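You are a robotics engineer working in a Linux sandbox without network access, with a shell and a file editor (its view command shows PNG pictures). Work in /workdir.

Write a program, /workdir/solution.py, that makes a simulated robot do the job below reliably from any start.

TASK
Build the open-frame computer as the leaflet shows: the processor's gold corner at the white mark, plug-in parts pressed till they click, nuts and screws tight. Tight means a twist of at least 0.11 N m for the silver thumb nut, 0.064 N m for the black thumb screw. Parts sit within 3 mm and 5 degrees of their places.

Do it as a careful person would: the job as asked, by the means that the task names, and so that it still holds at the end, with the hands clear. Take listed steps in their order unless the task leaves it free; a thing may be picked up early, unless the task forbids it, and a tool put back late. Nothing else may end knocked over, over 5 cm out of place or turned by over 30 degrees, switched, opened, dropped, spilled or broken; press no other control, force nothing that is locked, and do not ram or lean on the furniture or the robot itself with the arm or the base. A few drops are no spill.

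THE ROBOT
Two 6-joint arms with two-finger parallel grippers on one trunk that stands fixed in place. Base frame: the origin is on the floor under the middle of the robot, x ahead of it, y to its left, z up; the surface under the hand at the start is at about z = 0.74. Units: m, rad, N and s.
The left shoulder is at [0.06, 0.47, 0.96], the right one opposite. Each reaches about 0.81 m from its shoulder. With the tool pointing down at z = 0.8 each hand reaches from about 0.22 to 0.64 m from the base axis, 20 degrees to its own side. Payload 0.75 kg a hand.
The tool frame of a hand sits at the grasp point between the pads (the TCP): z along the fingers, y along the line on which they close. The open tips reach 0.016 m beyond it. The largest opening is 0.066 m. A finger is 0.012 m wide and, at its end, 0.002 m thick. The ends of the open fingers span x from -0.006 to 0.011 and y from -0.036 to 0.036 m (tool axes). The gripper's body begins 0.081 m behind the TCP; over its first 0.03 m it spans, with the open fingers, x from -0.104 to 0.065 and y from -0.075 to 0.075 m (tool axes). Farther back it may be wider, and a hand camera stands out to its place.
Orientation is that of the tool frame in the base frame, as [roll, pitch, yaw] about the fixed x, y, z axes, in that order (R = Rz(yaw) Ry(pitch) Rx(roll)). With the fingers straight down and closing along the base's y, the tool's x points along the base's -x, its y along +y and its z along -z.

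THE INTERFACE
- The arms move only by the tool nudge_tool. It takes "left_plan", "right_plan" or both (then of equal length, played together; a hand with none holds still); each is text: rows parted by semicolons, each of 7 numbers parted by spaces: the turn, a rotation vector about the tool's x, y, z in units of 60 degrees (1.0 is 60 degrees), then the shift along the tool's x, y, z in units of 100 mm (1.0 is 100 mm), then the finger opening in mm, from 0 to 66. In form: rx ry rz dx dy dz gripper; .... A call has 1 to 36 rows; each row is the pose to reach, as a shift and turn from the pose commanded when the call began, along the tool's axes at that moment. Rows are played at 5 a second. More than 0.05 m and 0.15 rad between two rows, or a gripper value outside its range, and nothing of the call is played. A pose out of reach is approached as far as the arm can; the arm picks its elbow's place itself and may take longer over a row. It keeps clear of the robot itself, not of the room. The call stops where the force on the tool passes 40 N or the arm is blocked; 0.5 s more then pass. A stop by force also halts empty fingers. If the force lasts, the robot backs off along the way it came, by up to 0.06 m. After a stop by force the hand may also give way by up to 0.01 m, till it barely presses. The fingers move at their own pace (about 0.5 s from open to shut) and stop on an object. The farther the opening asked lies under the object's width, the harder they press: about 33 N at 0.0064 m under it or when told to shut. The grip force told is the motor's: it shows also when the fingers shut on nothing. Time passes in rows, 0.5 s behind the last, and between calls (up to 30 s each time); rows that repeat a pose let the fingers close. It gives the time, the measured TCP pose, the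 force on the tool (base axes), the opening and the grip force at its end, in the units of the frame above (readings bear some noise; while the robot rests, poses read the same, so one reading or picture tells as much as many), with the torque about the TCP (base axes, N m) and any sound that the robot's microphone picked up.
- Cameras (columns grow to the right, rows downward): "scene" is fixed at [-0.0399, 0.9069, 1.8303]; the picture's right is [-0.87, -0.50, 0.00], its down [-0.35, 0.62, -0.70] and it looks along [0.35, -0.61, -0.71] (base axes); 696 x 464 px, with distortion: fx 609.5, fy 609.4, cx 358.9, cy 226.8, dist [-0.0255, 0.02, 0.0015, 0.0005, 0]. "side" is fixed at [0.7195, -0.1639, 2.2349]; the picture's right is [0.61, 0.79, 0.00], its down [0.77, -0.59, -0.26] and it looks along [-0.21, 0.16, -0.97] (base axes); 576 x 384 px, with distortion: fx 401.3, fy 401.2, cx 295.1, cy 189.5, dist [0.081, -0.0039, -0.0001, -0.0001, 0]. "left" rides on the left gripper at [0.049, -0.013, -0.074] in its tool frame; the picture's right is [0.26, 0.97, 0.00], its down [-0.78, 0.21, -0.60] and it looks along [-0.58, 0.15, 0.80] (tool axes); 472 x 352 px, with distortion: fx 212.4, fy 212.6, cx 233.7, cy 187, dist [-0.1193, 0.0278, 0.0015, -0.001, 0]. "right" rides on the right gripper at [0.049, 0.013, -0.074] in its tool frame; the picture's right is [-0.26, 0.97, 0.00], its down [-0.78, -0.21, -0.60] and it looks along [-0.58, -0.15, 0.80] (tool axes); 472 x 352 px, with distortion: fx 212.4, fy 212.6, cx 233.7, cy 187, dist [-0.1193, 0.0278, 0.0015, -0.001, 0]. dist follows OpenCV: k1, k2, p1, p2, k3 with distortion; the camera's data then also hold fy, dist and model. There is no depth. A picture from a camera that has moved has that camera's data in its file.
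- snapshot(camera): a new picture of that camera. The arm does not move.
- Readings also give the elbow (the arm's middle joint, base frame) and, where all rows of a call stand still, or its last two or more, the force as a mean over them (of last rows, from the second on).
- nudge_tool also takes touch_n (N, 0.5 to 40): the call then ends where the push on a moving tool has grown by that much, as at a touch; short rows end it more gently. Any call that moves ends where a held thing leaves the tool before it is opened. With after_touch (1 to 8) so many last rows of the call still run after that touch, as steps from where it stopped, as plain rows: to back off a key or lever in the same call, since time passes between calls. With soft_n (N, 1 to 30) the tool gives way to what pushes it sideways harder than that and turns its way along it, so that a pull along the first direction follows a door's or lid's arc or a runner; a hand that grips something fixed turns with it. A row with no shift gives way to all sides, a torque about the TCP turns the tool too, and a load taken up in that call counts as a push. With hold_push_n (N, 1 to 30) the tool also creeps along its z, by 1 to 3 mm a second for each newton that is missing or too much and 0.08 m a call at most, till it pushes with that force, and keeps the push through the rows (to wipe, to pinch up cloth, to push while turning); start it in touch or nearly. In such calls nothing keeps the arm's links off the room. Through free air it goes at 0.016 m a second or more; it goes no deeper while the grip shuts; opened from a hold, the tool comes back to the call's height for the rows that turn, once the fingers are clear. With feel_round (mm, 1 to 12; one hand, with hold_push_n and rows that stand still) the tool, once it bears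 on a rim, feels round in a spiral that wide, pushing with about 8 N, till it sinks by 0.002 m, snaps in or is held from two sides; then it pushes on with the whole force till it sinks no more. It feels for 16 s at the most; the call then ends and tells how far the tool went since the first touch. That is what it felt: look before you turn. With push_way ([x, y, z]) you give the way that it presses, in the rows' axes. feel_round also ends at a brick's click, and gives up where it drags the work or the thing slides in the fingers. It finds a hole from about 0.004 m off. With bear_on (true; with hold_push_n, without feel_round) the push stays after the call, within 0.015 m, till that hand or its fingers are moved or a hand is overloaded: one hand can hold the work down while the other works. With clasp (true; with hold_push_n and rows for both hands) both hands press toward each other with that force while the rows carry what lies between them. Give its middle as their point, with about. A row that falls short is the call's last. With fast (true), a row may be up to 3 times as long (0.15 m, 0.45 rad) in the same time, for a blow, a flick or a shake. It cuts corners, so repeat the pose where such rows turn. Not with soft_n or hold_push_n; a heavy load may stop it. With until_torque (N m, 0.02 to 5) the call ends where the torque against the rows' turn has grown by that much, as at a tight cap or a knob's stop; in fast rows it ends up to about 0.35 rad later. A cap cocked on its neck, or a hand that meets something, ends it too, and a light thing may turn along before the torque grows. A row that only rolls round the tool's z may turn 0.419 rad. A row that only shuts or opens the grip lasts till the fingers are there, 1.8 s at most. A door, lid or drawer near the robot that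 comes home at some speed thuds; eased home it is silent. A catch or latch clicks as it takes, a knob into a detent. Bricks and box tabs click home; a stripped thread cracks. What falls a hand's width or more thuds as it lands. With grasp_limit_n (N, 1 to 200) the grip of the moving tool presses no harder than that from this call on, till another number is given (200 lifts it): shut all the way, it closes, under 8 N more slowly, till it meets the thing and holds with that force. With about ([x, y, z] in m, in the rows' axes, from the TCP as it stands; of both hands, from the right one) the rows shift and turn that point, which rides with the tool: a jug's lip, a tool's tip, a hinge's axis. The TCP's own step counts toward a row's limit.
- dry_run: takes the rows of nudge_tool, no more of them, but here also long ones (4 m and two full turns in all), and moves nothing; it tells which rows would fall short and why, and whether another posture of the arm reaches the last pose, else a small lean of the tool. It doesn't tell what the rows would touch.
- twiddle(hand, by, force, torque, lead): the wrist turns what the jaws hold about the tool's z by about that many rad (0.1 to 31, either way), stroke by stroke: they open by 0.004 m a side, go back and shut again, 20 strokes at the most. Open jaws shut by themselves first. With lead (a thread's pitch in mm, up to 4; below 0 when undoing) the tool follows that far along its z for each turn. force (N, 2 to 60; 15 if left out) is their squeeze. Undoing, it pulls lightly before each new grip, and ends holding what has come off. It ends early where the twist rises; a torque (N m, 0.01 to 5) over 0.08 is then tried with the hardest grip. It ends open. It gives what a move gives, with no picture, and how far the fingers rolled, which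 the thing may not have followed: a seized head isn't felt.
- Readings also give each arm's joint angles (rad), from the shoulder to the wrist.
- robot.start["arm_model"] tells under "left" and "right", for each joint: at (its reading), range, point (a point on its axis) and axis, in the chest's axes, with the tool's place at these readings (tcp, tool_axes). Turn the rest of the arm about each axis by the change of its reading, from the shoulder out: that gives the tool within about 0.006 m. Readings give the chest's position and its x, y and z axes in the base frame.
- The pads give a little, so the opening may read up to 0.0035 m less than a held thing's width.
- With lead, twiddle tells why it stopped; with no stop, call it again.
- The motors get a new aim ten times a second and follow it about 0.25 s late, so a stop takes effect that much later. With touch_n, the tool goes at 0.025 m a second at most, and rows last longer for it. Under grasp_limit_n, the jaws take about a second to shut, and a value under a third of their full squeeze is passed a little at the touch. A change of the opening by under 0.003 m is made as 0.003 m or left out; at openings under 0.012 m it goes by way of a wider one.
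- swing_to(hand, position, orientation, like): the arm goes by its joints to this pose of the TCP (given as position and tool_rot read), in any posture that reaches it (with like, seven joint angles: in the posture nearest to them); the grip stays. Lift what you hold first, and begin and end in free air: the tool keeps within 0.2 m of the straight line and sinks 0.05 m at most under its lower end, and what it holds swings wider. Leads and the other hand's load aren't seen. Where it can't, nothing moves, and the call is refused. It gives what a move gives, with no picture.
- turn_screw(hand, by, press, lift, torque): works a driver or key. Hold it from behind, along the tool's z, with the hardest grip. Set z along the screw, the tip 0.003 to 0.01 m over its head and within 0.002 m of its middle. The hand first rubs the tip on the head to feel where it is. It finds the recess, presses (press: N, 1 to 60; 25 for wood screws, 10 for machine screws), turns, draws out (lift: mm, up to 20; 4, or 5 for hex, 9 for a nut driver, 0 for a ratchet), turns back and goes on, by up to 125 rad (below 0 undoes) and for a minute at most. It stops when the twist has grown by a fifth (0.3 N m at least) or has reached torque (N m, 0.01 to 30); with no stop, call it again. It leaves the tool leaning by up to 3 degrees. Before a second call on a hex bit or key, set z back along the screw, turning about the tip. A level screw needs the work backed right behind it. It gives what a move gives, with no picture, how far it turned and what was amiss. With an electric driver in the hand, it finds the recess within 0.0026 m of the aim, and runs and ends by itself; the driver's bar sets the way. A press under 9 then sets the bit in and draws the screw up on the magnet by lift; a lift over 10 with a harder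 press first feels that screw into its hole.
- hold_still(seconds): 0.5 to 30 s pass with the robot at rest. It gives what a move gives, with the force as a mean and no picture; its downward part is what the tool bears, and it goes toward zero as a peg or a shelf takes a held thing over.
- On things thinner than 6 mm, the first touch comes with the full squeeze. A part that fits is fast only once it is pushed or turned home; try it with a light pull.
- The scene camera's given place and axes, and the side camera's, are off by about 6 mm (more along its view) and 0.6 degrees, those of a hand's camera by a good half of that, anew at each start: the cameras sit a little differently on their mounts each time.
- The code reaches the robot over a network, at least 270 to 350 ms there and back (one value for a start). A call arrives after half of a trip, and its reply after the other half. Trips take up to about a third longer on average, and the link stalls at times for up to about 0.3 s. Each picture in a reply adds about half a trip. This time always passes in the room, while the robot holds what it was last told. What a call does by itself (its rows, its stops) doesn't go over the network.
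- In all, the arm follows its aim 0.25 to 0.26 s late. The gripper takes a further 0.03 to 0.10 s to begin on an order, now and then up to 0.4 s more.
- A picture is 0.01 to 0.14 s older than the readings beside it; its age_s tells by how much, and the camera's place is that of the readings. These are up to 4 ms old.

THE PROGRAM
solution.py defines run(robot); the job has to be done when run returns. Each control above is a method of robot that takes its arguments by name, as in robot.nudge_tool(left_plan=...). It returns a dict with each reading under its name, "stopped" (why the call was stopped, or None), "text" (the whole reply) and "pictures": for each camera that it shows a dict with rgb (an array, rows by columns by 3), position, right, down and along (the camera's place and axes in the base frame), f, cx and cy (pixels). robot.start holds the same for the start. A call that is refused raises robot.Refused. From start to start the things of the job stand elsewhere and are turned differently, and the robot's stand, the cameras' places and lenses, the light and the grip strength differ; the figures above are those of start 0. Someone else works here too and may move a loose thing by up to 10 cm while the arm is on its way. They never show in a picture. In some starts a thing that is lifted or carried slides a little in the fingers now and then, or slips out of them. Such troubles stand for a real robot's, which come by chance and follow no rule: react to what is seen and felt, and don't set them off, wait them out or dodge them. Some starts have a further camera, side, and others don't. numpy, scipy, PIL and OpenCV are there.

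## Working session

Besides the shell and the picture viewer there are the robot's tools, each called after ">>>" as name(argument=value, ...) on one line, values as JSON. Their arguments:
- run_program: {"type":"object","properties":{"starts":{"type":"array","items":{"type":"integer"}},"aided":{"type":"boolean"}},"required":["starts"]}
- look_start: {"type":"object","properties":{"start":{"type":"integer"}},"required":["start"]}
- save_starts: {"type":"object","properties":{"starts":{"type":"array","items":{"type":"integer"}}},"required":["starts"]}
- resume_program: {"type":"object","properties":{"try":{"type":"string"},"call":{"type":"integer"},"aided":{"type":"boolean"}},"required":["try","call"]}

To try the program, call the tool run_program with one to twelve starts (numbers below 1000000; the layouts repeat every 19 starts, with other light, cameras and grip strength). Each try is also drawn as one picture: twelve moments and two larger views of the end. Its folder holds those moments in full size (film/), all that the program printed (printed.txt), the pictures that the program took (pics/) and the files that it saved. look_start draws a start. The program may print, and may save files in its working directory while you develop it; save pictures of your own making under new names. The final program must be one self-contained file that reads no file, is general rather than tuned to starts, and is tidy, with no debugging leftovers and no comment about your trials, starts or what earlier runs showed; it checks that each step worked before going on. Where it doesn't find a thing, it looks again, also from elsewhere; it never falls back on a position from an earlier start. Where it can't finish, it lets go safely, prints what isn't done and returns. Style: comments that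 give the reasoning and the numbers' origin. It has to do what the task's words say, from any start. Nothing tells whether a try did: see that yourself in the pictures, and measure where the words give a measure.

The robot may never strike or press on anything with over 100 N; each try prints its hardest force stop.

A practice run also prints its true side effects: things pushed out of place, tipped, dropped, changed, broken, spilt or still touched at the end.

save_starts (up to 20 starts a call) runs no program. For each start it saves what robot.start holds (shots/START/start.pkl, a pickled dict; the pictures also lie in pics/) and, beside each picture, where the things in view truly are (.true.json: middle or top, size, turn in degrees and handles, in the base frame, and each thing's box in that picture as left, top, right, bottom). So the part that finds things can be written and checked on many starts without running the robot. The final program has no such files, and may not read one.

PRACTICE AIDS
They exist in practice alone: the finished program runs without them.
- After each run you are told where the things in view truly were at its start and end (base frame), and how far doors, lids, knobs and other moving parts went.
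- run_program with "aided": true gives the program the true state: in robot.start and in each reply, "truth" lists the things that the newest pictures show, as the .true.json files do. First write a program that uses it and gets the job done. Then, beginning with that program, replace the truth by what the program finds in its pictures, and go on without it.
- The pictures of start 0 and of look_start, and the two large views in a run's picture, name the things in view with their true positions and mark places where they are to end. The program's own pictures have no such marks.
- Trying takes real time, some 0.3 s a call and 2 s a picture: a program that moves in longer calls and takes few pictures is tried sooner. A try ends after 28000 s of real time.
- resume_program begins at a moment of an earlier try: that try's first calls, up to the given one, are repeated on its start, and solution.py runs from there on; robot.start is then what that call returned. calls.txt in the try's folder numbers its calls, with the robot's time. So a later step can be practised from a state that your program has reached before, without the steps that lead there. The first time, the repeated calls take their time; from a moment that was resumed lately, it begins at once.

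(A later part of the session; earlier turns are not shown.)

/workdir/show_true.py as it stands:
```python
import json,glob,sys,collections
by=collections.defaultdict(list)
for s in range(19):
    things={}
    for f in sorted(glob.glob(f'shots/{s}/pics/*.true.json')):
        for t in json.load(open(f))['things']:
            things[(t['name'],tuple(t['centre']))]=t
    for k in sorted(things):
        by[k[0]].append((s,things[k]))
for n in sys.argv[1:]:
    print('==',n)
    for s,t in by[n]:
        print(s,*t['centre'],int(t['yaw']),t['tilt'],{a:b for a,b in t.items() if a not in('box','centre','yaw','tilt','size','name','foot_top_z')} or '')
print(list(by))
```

View /tmp/a.png

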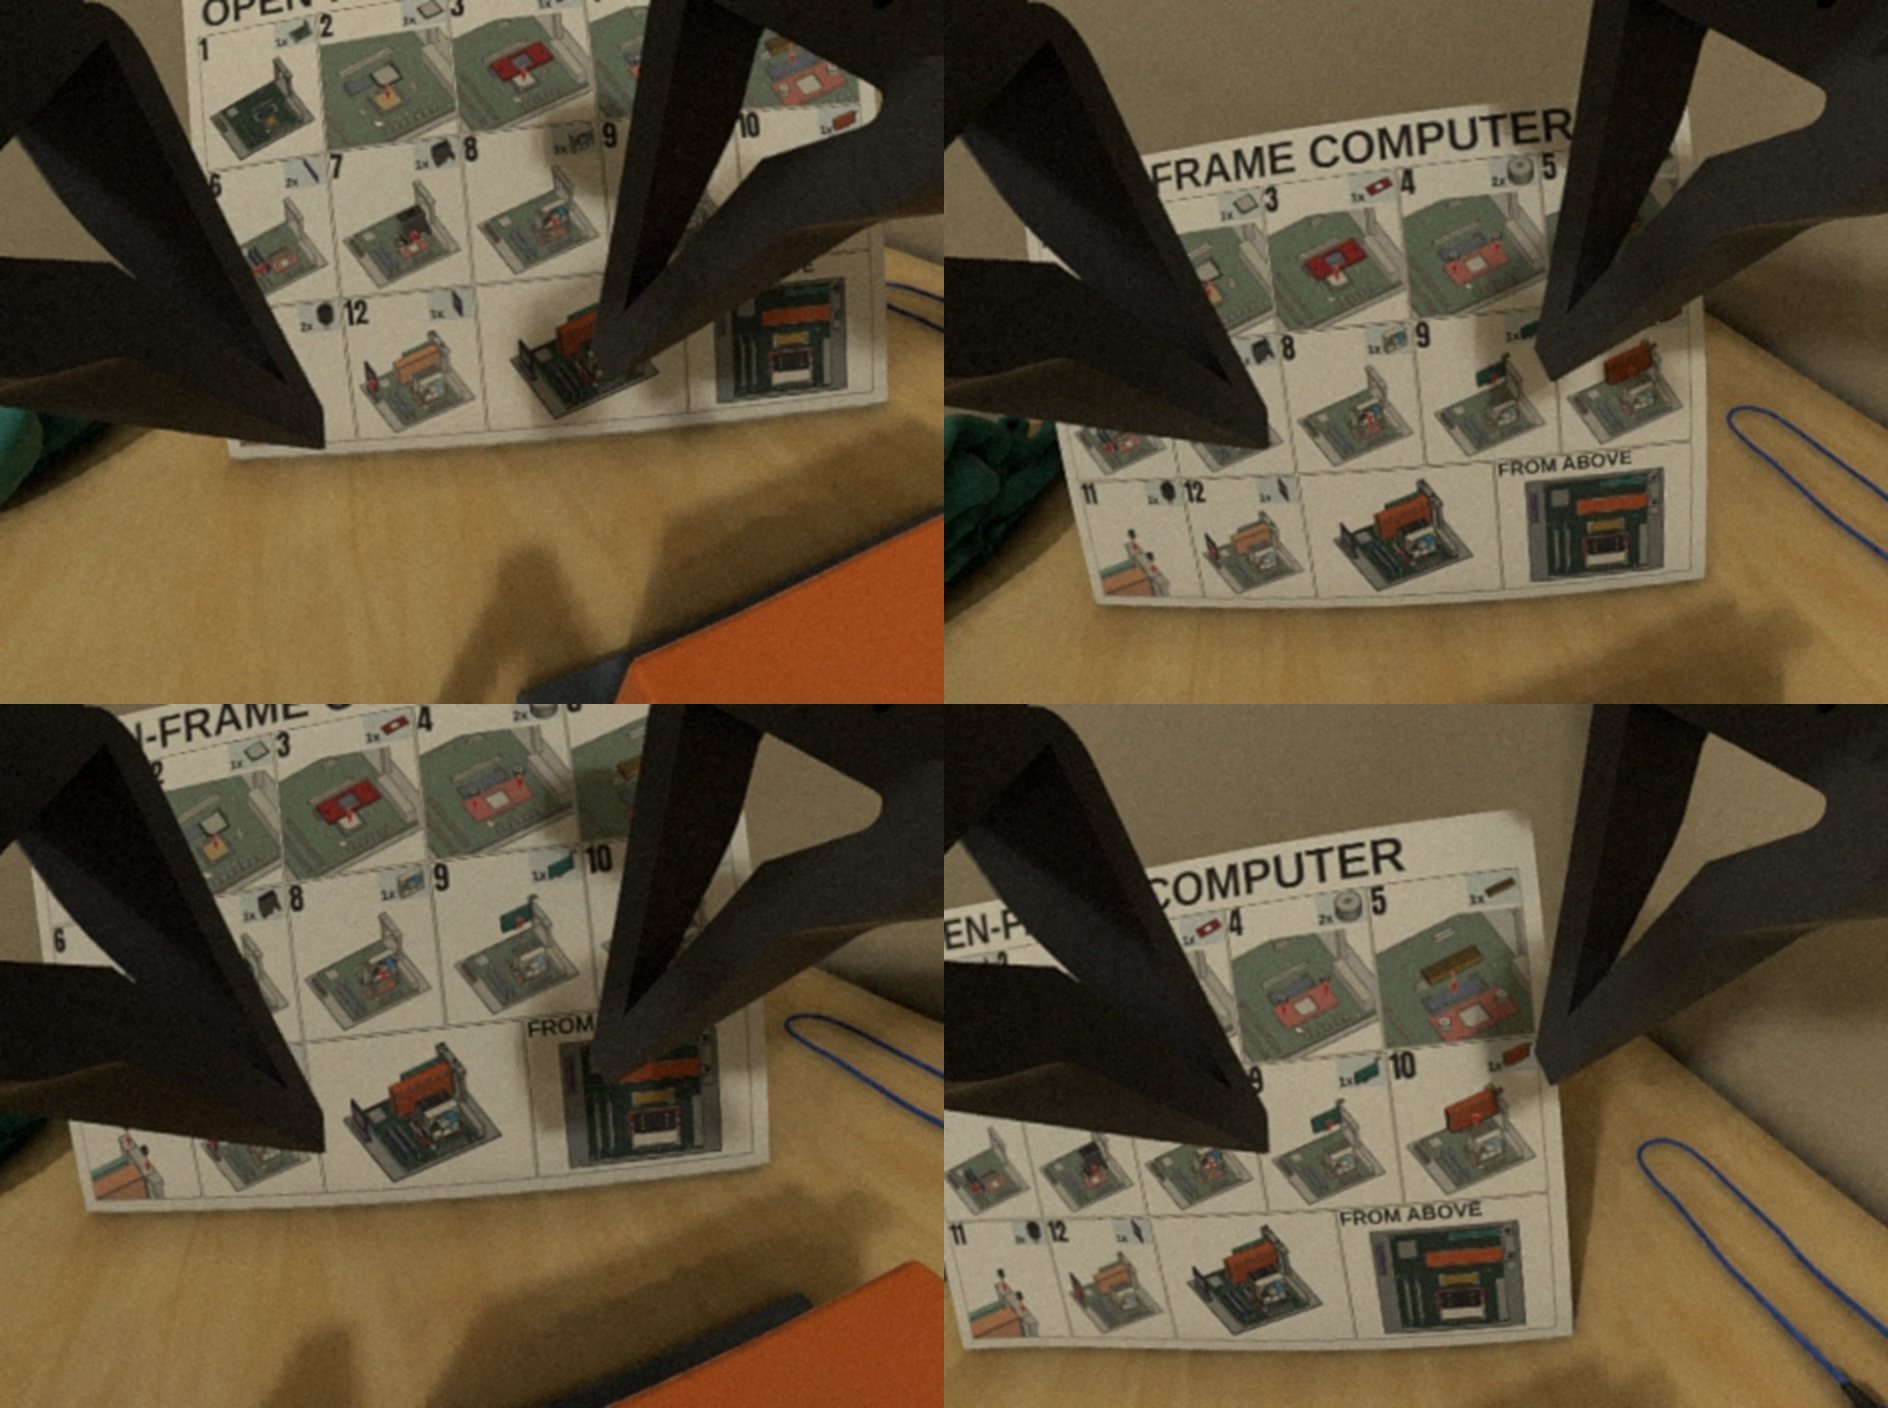

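```bash
cd /workdir
cat > dev/kin.py <<'E'
import numpy as np
from scipy.spatial.transform import Rotation as Rot

def rv(w): return Rot.from_rotvec(w).as_matrix()
def logR(R): return Rot.from_matrix(R).as_rotvec()
def pose(R=None, p=None):
    T = np.eye(4)
    if R is not None: T[:3, :3] = R
    if p is not None: T[:3, 3] = p
    return T
def inv(T): return pose(T[:3, :3].T, -T[:3, :3].T @ T[:3, 3])
def unit(v):
    v = np.asarray(v, float); return v / np.linalg.norm(v)
def rx(d): return rv([np.radians(d), 0, 0])
def ry(d): return rv([0, np.radians(d), 0])
def rz(d): return rv([0, 0, np.radians(d)])
DOWN = np.diag([-1., 1, -1])
def hat(a): return np.array([[0, -a[2], a[1]], [a[2], 0, -a[0]], [-a[1], a[0], 0]])

class Kin:
    def __init__(s, start, side):
        m = start['arm_model'][side]; keep = [0, 1, 3, 4, 5, 6]
        s.at = np.array(m['at'])[keep]; s.lim = np.array(m['range'])[keep]
        c = np.array(start['chest position'])
        s.pt = np.array(m['point'])[keep] + c
        s.ax = np.array([unit(a) for a in np.array(m['axis'])[keep]])
        s.T0 = pose(Rot.from_matrix(np.array(m['tool_axes']).T).as_matrix(), np.array(m['tcp']) + c)
        s.K = np.array([hat(a) for a in s.ax]); s.K2 = s.K @ s.K
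    def fk(s, q, jac=False):
        R = np.eye(3); p = np.zeros(3); A = []; P = []
        for i in range(6):
            A.append(R @ s.ax[i]); P.append(R @ s.pt[i] + p)
            d = q[i] - s.at[i]
            Ri = np.eye(3) + np.sin(d) * s.K[i] + (1 - np.cos(d)) * s.K2[i]
            p = p + R @ (s.pt[i] - Ri @ s.pt[i]); R = R @ Ri
        T = pose(R, p) @ s.T0
        if not jac: return T
        A = np.array(A); P = np.array(P)
        return T, np.vstack([np.cross(A, T[:3, 3] - P).T, A.T]), P
    def ik(s, T, q0, it=40):
        q = np.array(q0, float)
        for _ in range(it):
            F, J, _P = s.fk(q, True)
            e = np.r_[T[:3, 3] - F[:3, 3], logR(T[:3, :3] @ F[:3, :3].T) * .2]
            if np.abs(e).max() < 2e-5: return q, 0.
            J[3:] *= .2
            dq = np.linalg.solve(J.T @ J + 1e-5 * np.eye(6), J.T @ e)
            q = np.clip(q + dq * min(1, .4 / np.abs(dq).max()), s.lim[:, 0] + .03, s.lim[:, 1] - .03)
        return q, np.linalg.norm(e)
E
python3 - <<'E'
import sys,pickle; sys.path.insert(0,'/workdir/dev')
from kin import *
np.set_printoptions(precision=4,suppress=True,linewidth=150)
for s in (0,10,13):
  st=pickle.load(open(f'/workdir/shots/{s}/start.pkl','rb'))
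  for side in('left','right'):
    k=Kin(st,side)
    T,J,P=k.fk(np.zeros(6),True)
    print(side,'\n',np.c_[P,J[3:].T],'\n',T[:3])
E
```

```text
left 
 [[ 0.0601  0.4699  0.9119  0.      0.     -1.    ]
 [ 0.0601  0.4699  0.9599  0.      1.      0.    ]
 [ 0.1196  0.4699  1.2599  0.      1.      0.    ]
 [ 0.1196  0.4699  1.4599  0.0001 -0.     -1.    ]
 [ 0.1197  0.4699  1.56    0.0001  1.      0.    ]
 [ 0.1197  0.4699  1.6647 -0.0001 -0.     -1.    ]] 
 [[ 1.      0.0008 -0.0008  0.1197]
 [-0.0008  1.      0.      0.4699]
 [ 0.0008 -0.      1.      1.7597]]
right 
 [[ 0.0601 -0.4701  0.9119  0.      0.      1.    ]
 [ 0.0601 -0.4701  0.9599 -0.0001  1.      0.    ]
 [ 0.1197 -0.4701  1.2599 -0.0001  1.     -0.    ]
 [ 0.1197 -0.4701  1.4599 -0.     -0.      1.    ]
 [ 0.1196 -0.4701  1.56   -0.0001  1.      0.    ]
 [ 0.1197 -0.4701  1.6647  0.0001 -0.      1.    ]] 
 [[ 1.     -0.0008 -0.0008  0.1196]
 [ 0.0008  1.     -0.     -0.4701]
 [ 0.0008  0.      1.      1.7597]]
left 
 [[ 0.06    0.47    0.9119  0.      0.     -1.    ]
 [ 0.06    0.47    0.96   -0.      1.      0.    ]
 [ 0.1195  0.47    1.26   -0.      1.      0.    ]
 [ 0.1194  0.47    1.46    0.0001 -0.     -1.    ]
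 [ 0.1195  0.47    1.56   -0.      1.      0.    ]
 [ 0.1195  0.47    1.6649 -0.     -0.0001 -1.    ]] 
 [[ 1.      0.0007 -0.0008  0.1195]
 [-0.0007  1.      0.0001  0.47  ]
 [ 0.0008 -0.0001  1.      1.7598]]
right 
 [[ 0.06   -0.47    0.912   0.      0.      1.    ]
 [ 0.06   -0.47    0.96   -0.      1.      0.    ]
 [ 0.1196 -0.47    1.26   -0.      1.     -0.    ]
 [ 0.1196 -0.47    1.46    0.0001 -0.      1.    ]
 [ 0.1196 -0.47    1.56   -0.0001  1.     -0.    ]
 [ 0.1195 -0.47    1.6648  0.0001 -0.      1.    ]] 
 [[ 1.     -0.001  -0.0007  0.1195]
 [ 0.001   1.      0.     -0.4701]
 [ 0.0007 -0.      1.      1.7597]]
left 
 [[ 0.0599  0.4699  0.912   0.      0.     -1.    ]
 [ 0.0599  0.4699  0.96    0.      1.      0.    ]
 [ 0.1194  0.4699  1.26    0.      1.      0.    ]
 [ 0.1194  0.4699  1.4601 -0.      0.     -1.    ]
 [ 0.1193  0.4699  1.5601 -0.0001  1.     -0.    ]
 [ 0.1194  0.4699  1.6649  0.      0.0001 -1.    ]] 
 [[ 1.      0.0007 -0.0008  0.1193]
 [-0.0007  1.     -0.0001  0.4698]
 [ 0.0008  0.0001  1.      1.7599]]
right 
 [[ 0.0599 -0.4701  0.9119  0.      0.      1.    ]
 [ 0.0599 -0.4701  0.96    0.0001  1.      0.    ]
 [ 0.1194 -0.4701  1.26    0.0001  1.      0.    ]
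 [ 0.1194 -0.4701  1.46    0.      0.      1.    ]
 [ 0.1194 -0.4702  1.56    0.0001  1.      0.    ]
 [ 0.1194 -0.4701  1.6648  0.0002  0.      1.    ]] 
 [[ 1.     -0.0007 -0.0007  0.1193]
 [ 0.0007  1.      0.     -0.4702]
 [ 0.0007 -0.      1.      1.7598]]
```

```bash
cd /workdir; cat > dev/kin.py <<'E'
import numpy as np
from scipy.spatial.transform import Rotation as Rot

def rv(w): return Rot.from_rotvec(w).as_matrix()
def logR(R): return Rot.from_matrix(R).as_rotvec()
def pose(R=None, p=None):
    T = np.eye(4)
    if R is not None: T[:3, :3] = R
    if p is not None: T[:3, 3] = p
    return T
def inv(T): return pose(T[:3, :3].T, -T[:3, :3].T @ T[:3, 3])
def unit(v):
    v = np.asarray(v, float); return v / np.linalg.norm(v)
def Rx(a): c, s = np.cos(a), np.sin(a); return np.array([[1, 0, 0], [0, c, -s], [0, s, c]])
def Ry(a): c, s = np.cos(a), np.sin(a); return np.array([[c, 0, s], [0, 1, 0], [-s, 0, c]])
def Rz(a): c, s = np.cos(a), np.sin(a); return np.array([[c, -s, 0], [s, c, 0], [0, 0, 1]])
def rx(d): return Rx(np.radians(d))
def ry(d): return Ry(np.radians(d))
def rz(d): return Rz(np.radians(d))
DOWN = np.diag([-1., 1, -1])
def wrap(a): return (a + np.pi) % (2 * np.pi) - np.pi
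LIM = np.array([[-3.054, 3.054], [-1.815, 1.222], [.035, 3.107], [-3.054, 3.054], [-1.833, 2.199], [-3.054, 3.054]])
UP = np.hypot(.0595, .3); UPA = np.arctan2(.0595, .3)

class Kin:
    def __init__(s, side):
        s.sg = -1. if side == 'left' else 1.
        s.sh = np.array([.06, -.47 * s.sg, .96])
    def fk(s, q):
        R1 = Rz(s.sg * q[0]); R2 = R1 @ Ry(q[1]); R3 = R2 @ Ry(q[2])
        el = s.sh + R2 @ [.0595, 0, .3]; w = el + R3[:, 2] * .3
        R = R3 @ Rz(s.sg * q[3]) @ Ry(q[4]) @ Rz(s.sg * q[5])
        return pose(R, w + R[:, 2] * .2)
    def ik(s, T, flip=False):
        w = T[:3, 3] - T[:3, 2] * .2 - s.sh
        d = np.linalg.norm(w)
        c = (d * d - UP * UP - .09) / (2 * UP * .3)
        if abs(c) > 1: return None
        b = np.arccos(c); q0 = np.arctan2(w[1], w[0])
        a = np.arctan2(np.hypot(w[0], w[1]), w[2]) - np.arctan2(.3 * np.sin(b), UP + .3 * c)
        q1, q2 = a - UPA, b + UPA
        M = (Rz(q0) @ Ry(q1 + q2)).T @ T[:3, :3]
        q4 = np.arccos(np.clip(M[2, 2], -1, 1)); q3 = np.arctan2(M[1, 2], M[0, 2]); q5 = np.arctan2(M[2, 1], -M[2, 0])
        if flip: q3, q4, q5 = wrap(q3 + np.pi), -q4, wrap(q5 + np.pi)
        return np.array([s.sg * q0, q1, q2, s.sg * q3, q4, s.sg * q5])
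    def margin(s, T):
        q = s.ik(T)
        if q is None: return -1
        return min((q - LIM[:, 0]).min(), (LIM[:, 1] - q).min(), q[2] - UPA - .25, q[4] - .2)
E
cat > dev/arm0.py <<'E'
def read_pose(o, side): return pose(Rot.from_euler('xyz', o[side + '_tool_rot']).as_matrix(), o[side + '_position'])
def cam_pose(p): return pose(Rot.from_matrix(np.c_[p['right'], p['down'], p['along']]).as_matrix(), p['position'])
import pickle, time
LOG = []
class Arm:
    def __init__(s, robot, side):
        s.r, s.side, s.k = robot, side, Kin(side)
        s.o = robot.start
        s.T = read_pose(robot.start, side); s.cmd = s.T.copy(); s.g = robot.start[side + '_width'] * 1000
        sg = s.k.sg
        s.X = pose(Rot.from_matrix(np.c_[[-.26 * sg, .97, 0], [-.78, -.21 * sg, -.6], [-.58, -.15 * sg, .8]]).as_matrix(), [.049, .013 * sg, -.074])
    def take(s, o):
        s.o = o; s.T = read_pose(o, s.side)
    def go(s, T, g=None, step=.045, hold=0, verbose=True, **kw):
        g = s.g if g is None else g
        D = inv(s.cmd) @ T; d = D[:3, 3]; w = logR(D[:3, :3])
        n = int(max(1, np.ceil(np.linalg.norm(d) / step), np.ceil(np.linalg.norm(w) / .14)))
        rows = ['%.5f %.5f %.5f %.5f %.5f %.5f %.1f' % (*(w * k / n / (np.pi / 3)), *(d * k / n * 10), min(66, g)) for k in list(range(1, n + 1)) + [n] * hold]
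        o = s.r.nudge_tool(**{s.side + '_plan': ';'.join(rows)}, **kw)
        s.take(o); s.cmd, s.g = T.copy(), g
        E = inv(T) @ s.T
        if verbose: print(s.side, 't', o['t'], 'cmd', T[:3, 3].round(4), 'err mm', ((s.T - T)[:3, 3] * 1000).round(1), 'deg', np.degrees(logR(E[:3, :3])).round(2), 'F', o[s.side + '_contact_force'], 'w', o[s.side + '_width'], o['stopped'] or '', extra(o))
        if o['stopped'] or np.linalg.norm(E[:3, 3]) > .02: s.cmd = s.T.copy()
        return o
    def snap(s, tag=''):
        o = s.r.snapshot(camera=s.side); p = o['pictures'][s.side]
        LOG.append(dict(tag=tag, side=s.side, pic=p, T=s.T.copy(), cmd=s.cmd.copy(), q=np.array(s.o[s.side + '_joint angles'])[[0, 1, 3, 4, 5, 6]], w=s.o[s.side + '_width'], truth=o.get('truth')))
        return p
    def look_pose(s, target, dist, az, el, aim=(0, -.35), rolls=(0, 30, -30, 60, -60, 90, -90, 130, -130, 180)):
        """camera at dist from target, seen from azimuth az / elevation el; the target shows at aim (normalised image coordinates)"""
        d = -np.array([np.cos(np.radians(el)) * np.cos(np.radians(az)), np.cos(np.radians(el)) * np.sin(np.radians(az)), np.sin(np.radians(el))])
        c = np.array(target) - d * dist
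        a = s.X[:3, :3] @ unit([aim[0], aim[1], 1]); best = None
        for roll in range(0, 360, 10):
            R0 = Rot.align_vectors([d], [a])[0].as_matrix(); R = rv(d * np.radians(roll)) @ R0
            T = pose(R, c - R @ s.X[:3, 3]); m = s.k.margin(T)
            if m < .05: continue
            q = s.k.ik(T)
            tips = [T[:3, 3] + R @ v for v in ([0, .04, .016], [0, -.04, .016], [-.104, 0, -.081], [.065, 0, -.081], [0, .075, -.081], [0, -.075, -.081])]
            sc = min(t[2] for t in tips) - .02 * abs(q[3]) - .01 * abs(q[5])
            if best is None or sc > best[0]: best = (sc, T, min(t[2] for t in tips))
        return best
def extra(o):
    known = ('t:', 'left_', 'right_', 'chest', 'left joints allow', 'right joints allow')
    return [l for l in o['text'].split('\n') if not l.startswith(known)] or ''
def save_log(name='log.pkl'): pickle.dump(LOG, open(name, 'wb'))
E
cat > dev/e1.py <<'E'
def run(robot):
    import os
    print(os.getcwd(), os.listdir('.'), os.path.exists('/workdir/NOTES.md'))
    R = Arm(robot, 'right'); L = Arm(robot, 'left')
    t0 = time.time()
    def survey(A, name, tgt, views, zmin):
        for dist, az, el in views:
            b = A.look_pose(tgt, dist, az, el)
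            if b is None or b[2] < zmin: print('skip', name, dist, az, el, b and b[2]); continue
            T = b[1]
            if np.linalg.norm(logR(T[:3, :3].T @ A.cmd[:3, :3])) > .9:
                U = A.cmd.copy(); U[2, 3] = max(U[2, 3], .96)
                if A.k.margin(U) > 0: A.go(U, verbose=False)
                U = T.copy(); U[2, 3] = max(U[2, 3], .96)
                if A.k.margin(U) > 0: A.go(U, verbose=False)
            A.go(T); A.snap(name)
    L.go(pose(DOWN, [.3, .4, 1.05]))
    survey(R, 'frame', [.407, .01, .755], [(.3, 180, 75), (.24, 180, 80), (.25, -135, 60), (.25, -90, 65), (.25, 180, 55), (.25, -45, 65)], .89)
    survey(R, 'socket', [.35, -.01, .755], [(.14, 180, 85), (.14, 180, 55), (.14, -135, 55), (.14, -90, 60), (.15, 135, 65), (.11, 180, 70), (.11, -135, 60)], .79)
    R.go(pose(DOWN, [.35, -.1, 1.0]))
    survey(R, 'bracket', [.49, -.12, .85], [(.16, 180, 80), (.16, 180, 40), (.16, -135, 45), (.16, -90, 55)], .885)
    survey(R, 'cards', [.47, -.31, .8], [(.22, 180, 85), (.22, 180, 40), (.22, -135, 50), (.22, -90, 50), (.22, -45, 55), (.22, 0, 65), (.22, 135, 55)], .875)
    survey(R, 'red', [.34, -.26, .755], [(.16, 180, 85), (.14, 180, 55), (.14, -135, 55), (.12, 180, 70)], .785)
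    survey(R, 'screw', [.285, -.345, .755], [(.12, 180, 85), (.11, 180, 50), (.11, -90, 50), (.11, 135, 55)], .785)
    survey(R, 'nut', [.27, -.27, .75], [(.12, 180, 85), (.11, 180, 50), (.11, -90, 50)], .785)
    R.go(pose(DOWN, [.3, -.4, 1.05]))
    survey(L, 'ltray', [.41, .31, .76], [(.28, 180, 80), (.28, 135, 55), (.28, 90, 55), (.28, -135, 60)], .89)
    survey(L, 'cooler', [.512, .37, .81], [(.2, 180, 85), (.2, 180, 40), (.2, 135, 40), (.2, 90, 45), (.2, 45, 55), (.2, -135, 45)], .885)
    survey(L, 'disk', [.512, .245, .80], [(.2, 180, 80), (.2, 135, 50), (.2, -135, 50)], .885)
    survey(L, 'cpu', [.32, .375, .755], [(.13, 180, 85), (.12, 180, 50), (.12, 90, 50), (.12, 135, 55)], .79)
    survey(L, 'ram', [.362, .256, .77], [(.16, 180, 85), (.15, 90, 45), (.15, 135, 45), (.15, 180, 50), (.15, -135, 55)], .81)
    L.go(pose(DOWN, [.35, .2, 1.0]))
    survey(L, 'frameL', [.407, .05, .755], [(.24, 180, 80), (.22, 135, 55), (.22, 90, 55)], .87)
    survey(L, 'dimm', [.36, .08, .755], [(.13, 180, 85), (.13, 135, 55), (.13, 90, 55)], .79)
    survey(L, 'sata', [.49, .11, .755], [(.13, 180, 80), (.13, 135, 55), (.13, 90, 60)], .79)
    survey(L, 'pcie', [.47, -.02, .755], [(.17, 135, 60), (.17, 110, 45), (.17, 160, 55)], .80)
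    save_log()
    print('real', time.time() - t0)
E
cat dev/kin.py dev/arm0.py dev/e1.py > solution.py; python3 - <<'E'
import sys,pickle; sys.path.insert(0,'/workdir')
from solution import *
st=pickle.load(open(f'/workdir/shots/0/start.pkl','rb'))
for side in('left','right'):
    k=Kin(side); q=np.array(st[side+'_joint angles'])[[0,1,3,4,5,6]]
    T=read_pose(st,side); print(q,k.ik(T).round(3),(inv(T)@k.fk(q)).round(4)[:3])
    print((inv(T)@cam_pose(st['pictures'][side])).round(4))
E
```

```text
[0.901 0.269 1.307 0.    1.587 0.899] [ 0.902  0.27   1.305 -0.002  1.588  0.9  ] [[ 1.0e+00 -3.0e-04  1.3e-03  2.0e-04]
 [ 3.0e-04  1.0e+00 -8.0e-04  2.0e-04]
 [-1.3e-03  8.0e-04  1.0e+00  1.0e-04]]
[[ 0.2558 -0.7763 -0.5762  0.048 ]
 [ 0.9667  0.2063  0.1513 -0.013 ]
 [ 0.0014 -0.5957  0.8032 -0.0739]
 [ 0.      0.      0.      1.    ]]
[ 0.892  0.215  1.475 -0.002  1.473  0.887] [ 0.892  0.215  1.473 -0.002  1.475  0.889] [[ 1.0e+00  1.5e-03 -0.0e+00 -1.0e-04]
 [-1.5e-03  1.0e+00 -3.0e-04 -1.0e-04]
 [ 0.0e+00  3.0e-04  1.0e+00  6.0e-04]]
[[-2.554e-01 -7.759e-01 -5.769e-01  4.810e-02]
 [ 9.668e-01 -2.050e-01 -1.523e-01  1.270e-02]
 [-1.000e-04 -5.967e-01  8.025e-01 -7.350e-02]
 [ 0.000e+00  0.000e+00  0.000e+00  1.000e+00]]
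```

>>> run_program(starts=[10], aided=true)

```text
start 10: the program ran to its end; ended at 182 s after 125 calls; force stops 0; side effects: none; picture: runs/004_start10/film.png
truly, at the start (base frame, m): processor middle [0.297, 0.375, 0.756], turned -90.0 degrees; red socket frame middle [0.362, -0.255, 0.757], turned -90.0 degrees; cooler fan middle [0.6, 0.421, 0.786], turned 121.0 degrees; silver thumb nut middle [0.309, -0.215, 0.753], turned -172.0 degrees; silver thumb nut middle [0.25, -0.281, 0.749], turned -86.0 degrees; gold heat shield middle [0.357, 0.375, 0.752], turned -90.0 degrees; memory module middle [0.362, 0.28, 0.765], turned -90.0 degrees; memory module middle [0.362, 0.232, 0.765], turned -90.0 degrees; tower cooler middle [0.512, 0.37, 0.807], turned -90.0 degrees; sound card middle [0.439, -0.328, 0.8], turned -90.0 degrees; graphics card middle [0.517, -0.299, 0.8], turned -90.0 degrees; black thumb screw middle [0.297, -0.33, 0.759], turned -90.0 degrees; black thumb screw middle [0.27, -0.363, 0.753], turned 65.0 degrees; purple system disk middle [0.512, 0.245, 0.796], turned -90.0 degrees; open computer frame middle [0.407, 0.01, 0.801], turned -90.0 degrees; card holder middle [0.412, -0.3, 0.761], turned -90.0 degrees
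truly, at the end (base frame, m): processor middle [0.297, 0.375, 0.756], turned -90.0 degrees; red socket frame middle [0.362, -0.255, 0.757], turned -90.0 degrees; cooler fan middle [0.6, 0.421, 0.786], turned 121.0 degrees; silver thumb nut middle [0.309, -0.215, 0.753], turned -172.0 degrees; silver thumb nut middle [0.25, -0.281, 0.749], turned -86.0 degrees; gold heat shield middle [0.357, 0.375, 0.752], turned -90.0 degrees; memory module middle [0.362, 0.28, 0.765], turned -90.0 degrees; memory module middle [0.362, 0.232, 0.765], turned -90.0 degrees; tower cooler middle [0.512, 0.37, 0.807], turned -90.0 degrees; sound card middle [0.439, -0.328, 0.8], turned -90.0 degrees; graphics card middle [0.517, -0.299, 0.8], turned -90.0 degrees; black thumb screw middle [0.297, -0.33, 0.759], turned -90.0 degrees; black thumb screw middle [0.27, -0.363, 0.753], turned 65.0 degrees; purple system disk middle [0.512, 0.245, 0.796], turned -90.0 degrees; open computer frame middle [0.407, 0.01, 0.801], turned -90.0 degrees; card holder middle [0.412, -0.3, 0.761], turned -90.0 degrees
99 -0.23] F [0.9, 0.3, 2.9] w 0.066  
left t 118.7 cmd [0.5175 0.4326 0.9089] err mm [-3.2 -0.8 -2.2] deg [-0.12 -1.37 -0.97] F [-9.0, -1.3, -0.1] w 0.066  
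left t 121.2 cmd [0.5477 0.3973 0.9182] err mm [-1.  -0.9 -1.1] deg [-0.94 -1.12 -0.65] F [-13.9, 0.9, -0.9] w 0.066  
left t 129.6 cmd [0.467  0.327  0.9093] err mm [ 0.4 -0.7  4.5] deg [ 0.73  0.66 -0.75] F [1.9, -0.8, 2.7] w 0.066  
left t 135.1 cmd [0.5176 0.2408 0.917 ] err mm [-0.4 -3.7  4.5] deg [ 0.64 -0.54 -0.21] F [0.8, -1.2, 3.3] w 0.066  
left t 137.6 cmd [0.4753 0.2837 0.9043] err mm [ 0.  -2.6 -4.8] deg [ 0.99  0.24 -0.62] F [8.0, -4.2, -1.9] w 0.066  
left t 143.8 cmd [0.4709 0.2102 0.9041] err mm [ 2.1 -0.4  4.3] deg [ 0.49  0.52 -0.45] F [1.5, -0.2, 3.1] w 0.066  
skip cpu 0.13 180 85 0.7843727338512679
skip cpu 0.12 180 50 0.772644782603656
skip cpu 0.12 90 50 0.7796931296370121
skip cpu 0.12 135 55 0.7811153912990774
left t 150.2 cmd [0.3792 0.2449 0.846 ] err mm [ 2.7 -4.6  5.2] deg [ 0.17 -1.08 -0.  ] F [0.5, -1.3, 2.0] w 0.066  
left t 156.4 cmd [0.3675 0.2833 0.8335] err mm [ 0.6 -3.2  5. ] deg [-0.49 -0.65  0.2 ] F [1.7, -0.6, 2.8] w 0.066  
left t 159.2 cmd [0.3484 0.2819 0.8329] err mm [ 1.  -1.7 -0.4] deg [ 0.79 -0.44  0.25] F [6.5, -0.9, -3.9] w 0.066  
left t 161.7 cmd [0.3407 0.2585 0.836 ] err mm [-0.1  1.4  2. ] deg [ 0.25 -0.04 -0.64] F [-3.2, 5.3, 2.4] w 0.066  
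left t 164.3 cmd [0.3483 0.2477 0.8375] err mm [-0.8  0.7  2.5] deg [0.54 0.04 0.04] F [-3.7, 5.2, 2.6] w 0.066  
left t 166.9 cmd [0.35 0.2  1.  ] err mm [-4.  -0.4 -2.6] deg [ 0.09 -0.   -0.09] F [-5.0, 2.0, -2.3] w 0.066  
left t 168.9 cmd [0.4046 0.0414 0.9112] err mm [ 1.9 -0.8  0. ] deg [-0.12  0.35 -0.61] F [-10.1, 12.5, -1.9] w 0.066  
skip frameL 0.22 135 55 0.8630305957279766
skip frameL 0.22 90 55 0.8643958787918354
skip dimm 0.13 180 85 0.7850298045435556
skip dimm 0.13 135 55 0.7893069117419673
left t 174.0 cmd [0.364  0.0841 0.8061] err mm [ 1.5 -4.2  7.9] deg [-0.51 -0.49  0.24] F [0.3, -2.2, 2.7] w 0.066  
skip sata 0.13 180 80 0.7859272365553102
skip sata 0.13 135 55 0.7893069117419673
skip sata 0.13 90 60 0.7898076110936344
left t 176.7 cmd [ 0.4594 -0.0026  0.8408] err mm [3.2 3.  3.1] deg [0.23 0.15 0.25] F [-11.1, 13.1, -0.1] w 0.066  
left t 178.9 cmd [0.4614 0.021  0.8326] err mm [-1.6 -0.2 -9.8] deg [ 0.44  1.15 -0.31] F [10.4, -10.0, -3.7] w 0.066  
left t 181.5 cmd [ 0.4455 -0.0087  0.839 ] err mm [0.8 2.  2.3] deg [0.16 0.06 0.18] F [-7.8, 12.4, 0.4] w 0.066  
real 188.10239791870117
```

```bash
cd /workdir/runs/004_start10; ls; head -c 600 printed.txt; cat > /workdir/dev/sheet.py <<'E'
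import pickle,sys,numpy as np,cv2
def sheet(ims,labels,out,cols=2,sc=2,rot=True,gain=1.0):
    h,w=ims[0].shape[:2]; rows=(len(ims)+cols-1)//cols
    M=np.zeros((int(h*sc)*rows,int(w*sc)*cols,3),np.uint8)
    for j,(im,l) in enumerate(zip(ims,labels)):
        if gain!=1: im=(255*(im/255.)**(1/gain)).astype(np.uint8)
        im=cv2.resize(im,(int(w*sc),int(h*sc)),interpolation=cv2.INTER_CUBIC)
        if rot: im=np.ascontiguousarray(im[::-1,::-1])
        cv2.putText(im,str(l),(4,16),0,.55,(255,255,0),1)
        M[(j//cols)*int(h*sc):(j//cols+1)*int(h*sc),(j%cols)*int(w*sc):(j%cols+1)*int(w*sc)]=im
    cv2.imwrite(out,M[...,::-1])
if __name__=='__main__':
    L=pickle.load(open(sys.argv[1],'rb')); idx=[int(a) for a in sys.argv[4:]]
    sheet([L[i]['pic']['rgb'] for i in idx],[f"{i} {L[i]['tag']}" for i in idx],'/tmp/a.png',int(sys.argv[2]),float(sys.argv[3]),gain=1.3)
E
python3 -c "
import pickle
L=pickle.load(open('log.pkl','rb'))
print([(i,l['tag']) for i,l in enumerate(L)])"; python3 /workdir/dev/sheet.py log.pkl 2 2 0 1 2 4
```

```text
calls.txt
film
film.png
log.pkl
pics
printed.txt
solution.py
/workdir/runs/004_start10 ['.link', 'solution.py', 'printed.txt', 'pics'] True
left t 2.3 cmd [0.3  0.4  1.05] err mm [-0.3 -0.1 -0.2] deg [ 0.72 -0.23 -0.09] F [4.8, -2.0, 2.2] w 0.066  
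right t 4.1 cmd [3.750e-01 1.000e-04 9.682e-01] err mm [ 1.  -1.1  0.6] deg [ 0.56  0.07 -0.03] F [-10.4, -14.6, -3.7] w 0.066  
right t 6.0 cmd [ 0.4024 -0.0034  0.9108] err mm [3.2 1.9 4.8] deg [-0.21 -0.43 -0.33] F [3.8, 3.4, 3.5] w 0.066  
right t 11.7 cmd [ 0.3681 -0.0357  0.9101] err mm [ 4.4 -1.4  7.1] deg [ 0.07 -0.62  0.51] F [1.0, 0.8, 3.3] w 0.066  
right t 14.4 cmd [ 0.4103 -0.0358  0.9148] err mm[(0, 'frame'), (1, 'frame'), (2, 'frame'), (3, 'frame'), (4, 'frame'), (5, 'socket'), (6, 'socket'), (7, 'socket'), (8, 'socket'), (9, 'socket'), (10, 'bracket'), (11, 'bracket'), (12, 'bracket'), (13, 'bracket'), (14, 'cards'), (15, 'cards'), (16, 'cards'), (17, 'cards'), (18, 'cards'), (19, 'cards'), (20, 'cards'), (21, 'red'), (22, 'red'), (23, 'red'), (24, 'ltray'), (25, 'ltray'), (26, 'ltray'), (27, 'ltray'), (28, 'cooler'), (29, 'cooler'), (30, 'cooler'), (31, 'cooler'), (32, 'cooler'), (33, 'disk'), (34, 'disk'), (35, 'disk'), (36, 'ram'), (37, 'ram'), (38, 'ram'), (39, 'ram'), (40, 'ram'), (41, 'frameL'), (42, 'dimm'), (43, 'pcie'), (44, 'pcie'), (45, 'pcie')]
```

View /tmp/a.png

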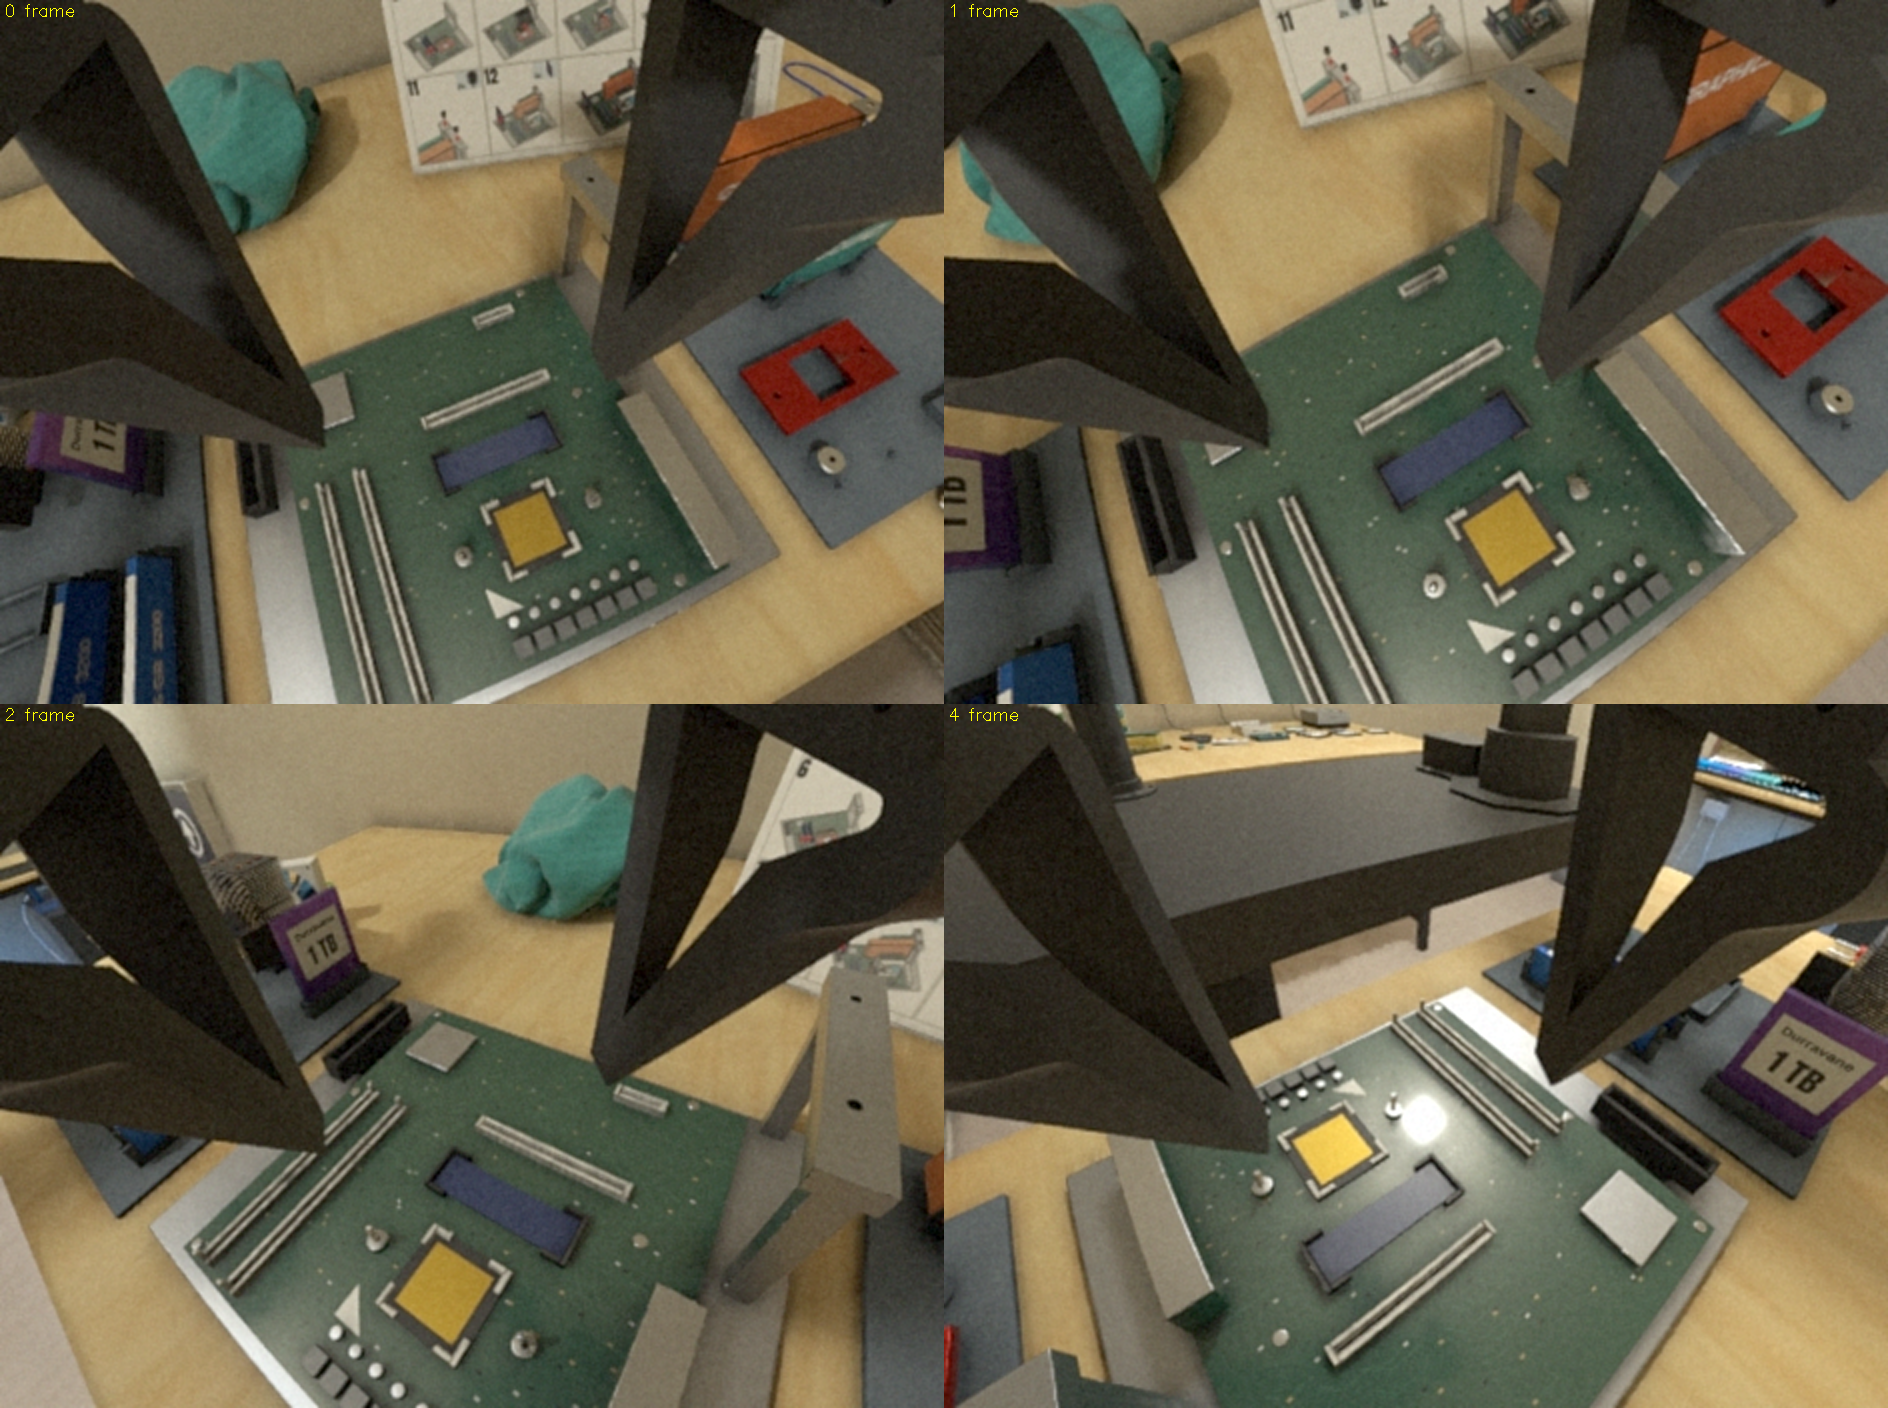

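```bash
cd /workdir/runs/004_start10; python3 /workdir/dev/sheet.py log.pkl 2 2 6 7 11 42; cp /tmp/a.png /tmp/b.png; python3 /workdir/dev/sheet.py log.pkl 2 2 15 17 19 22; cp /tmp/a.png /tmp/c.png;  python3 /workdir/dev/sheet.py log.pkl 2 2 28 29 30 31
```

```text
(no output)
```

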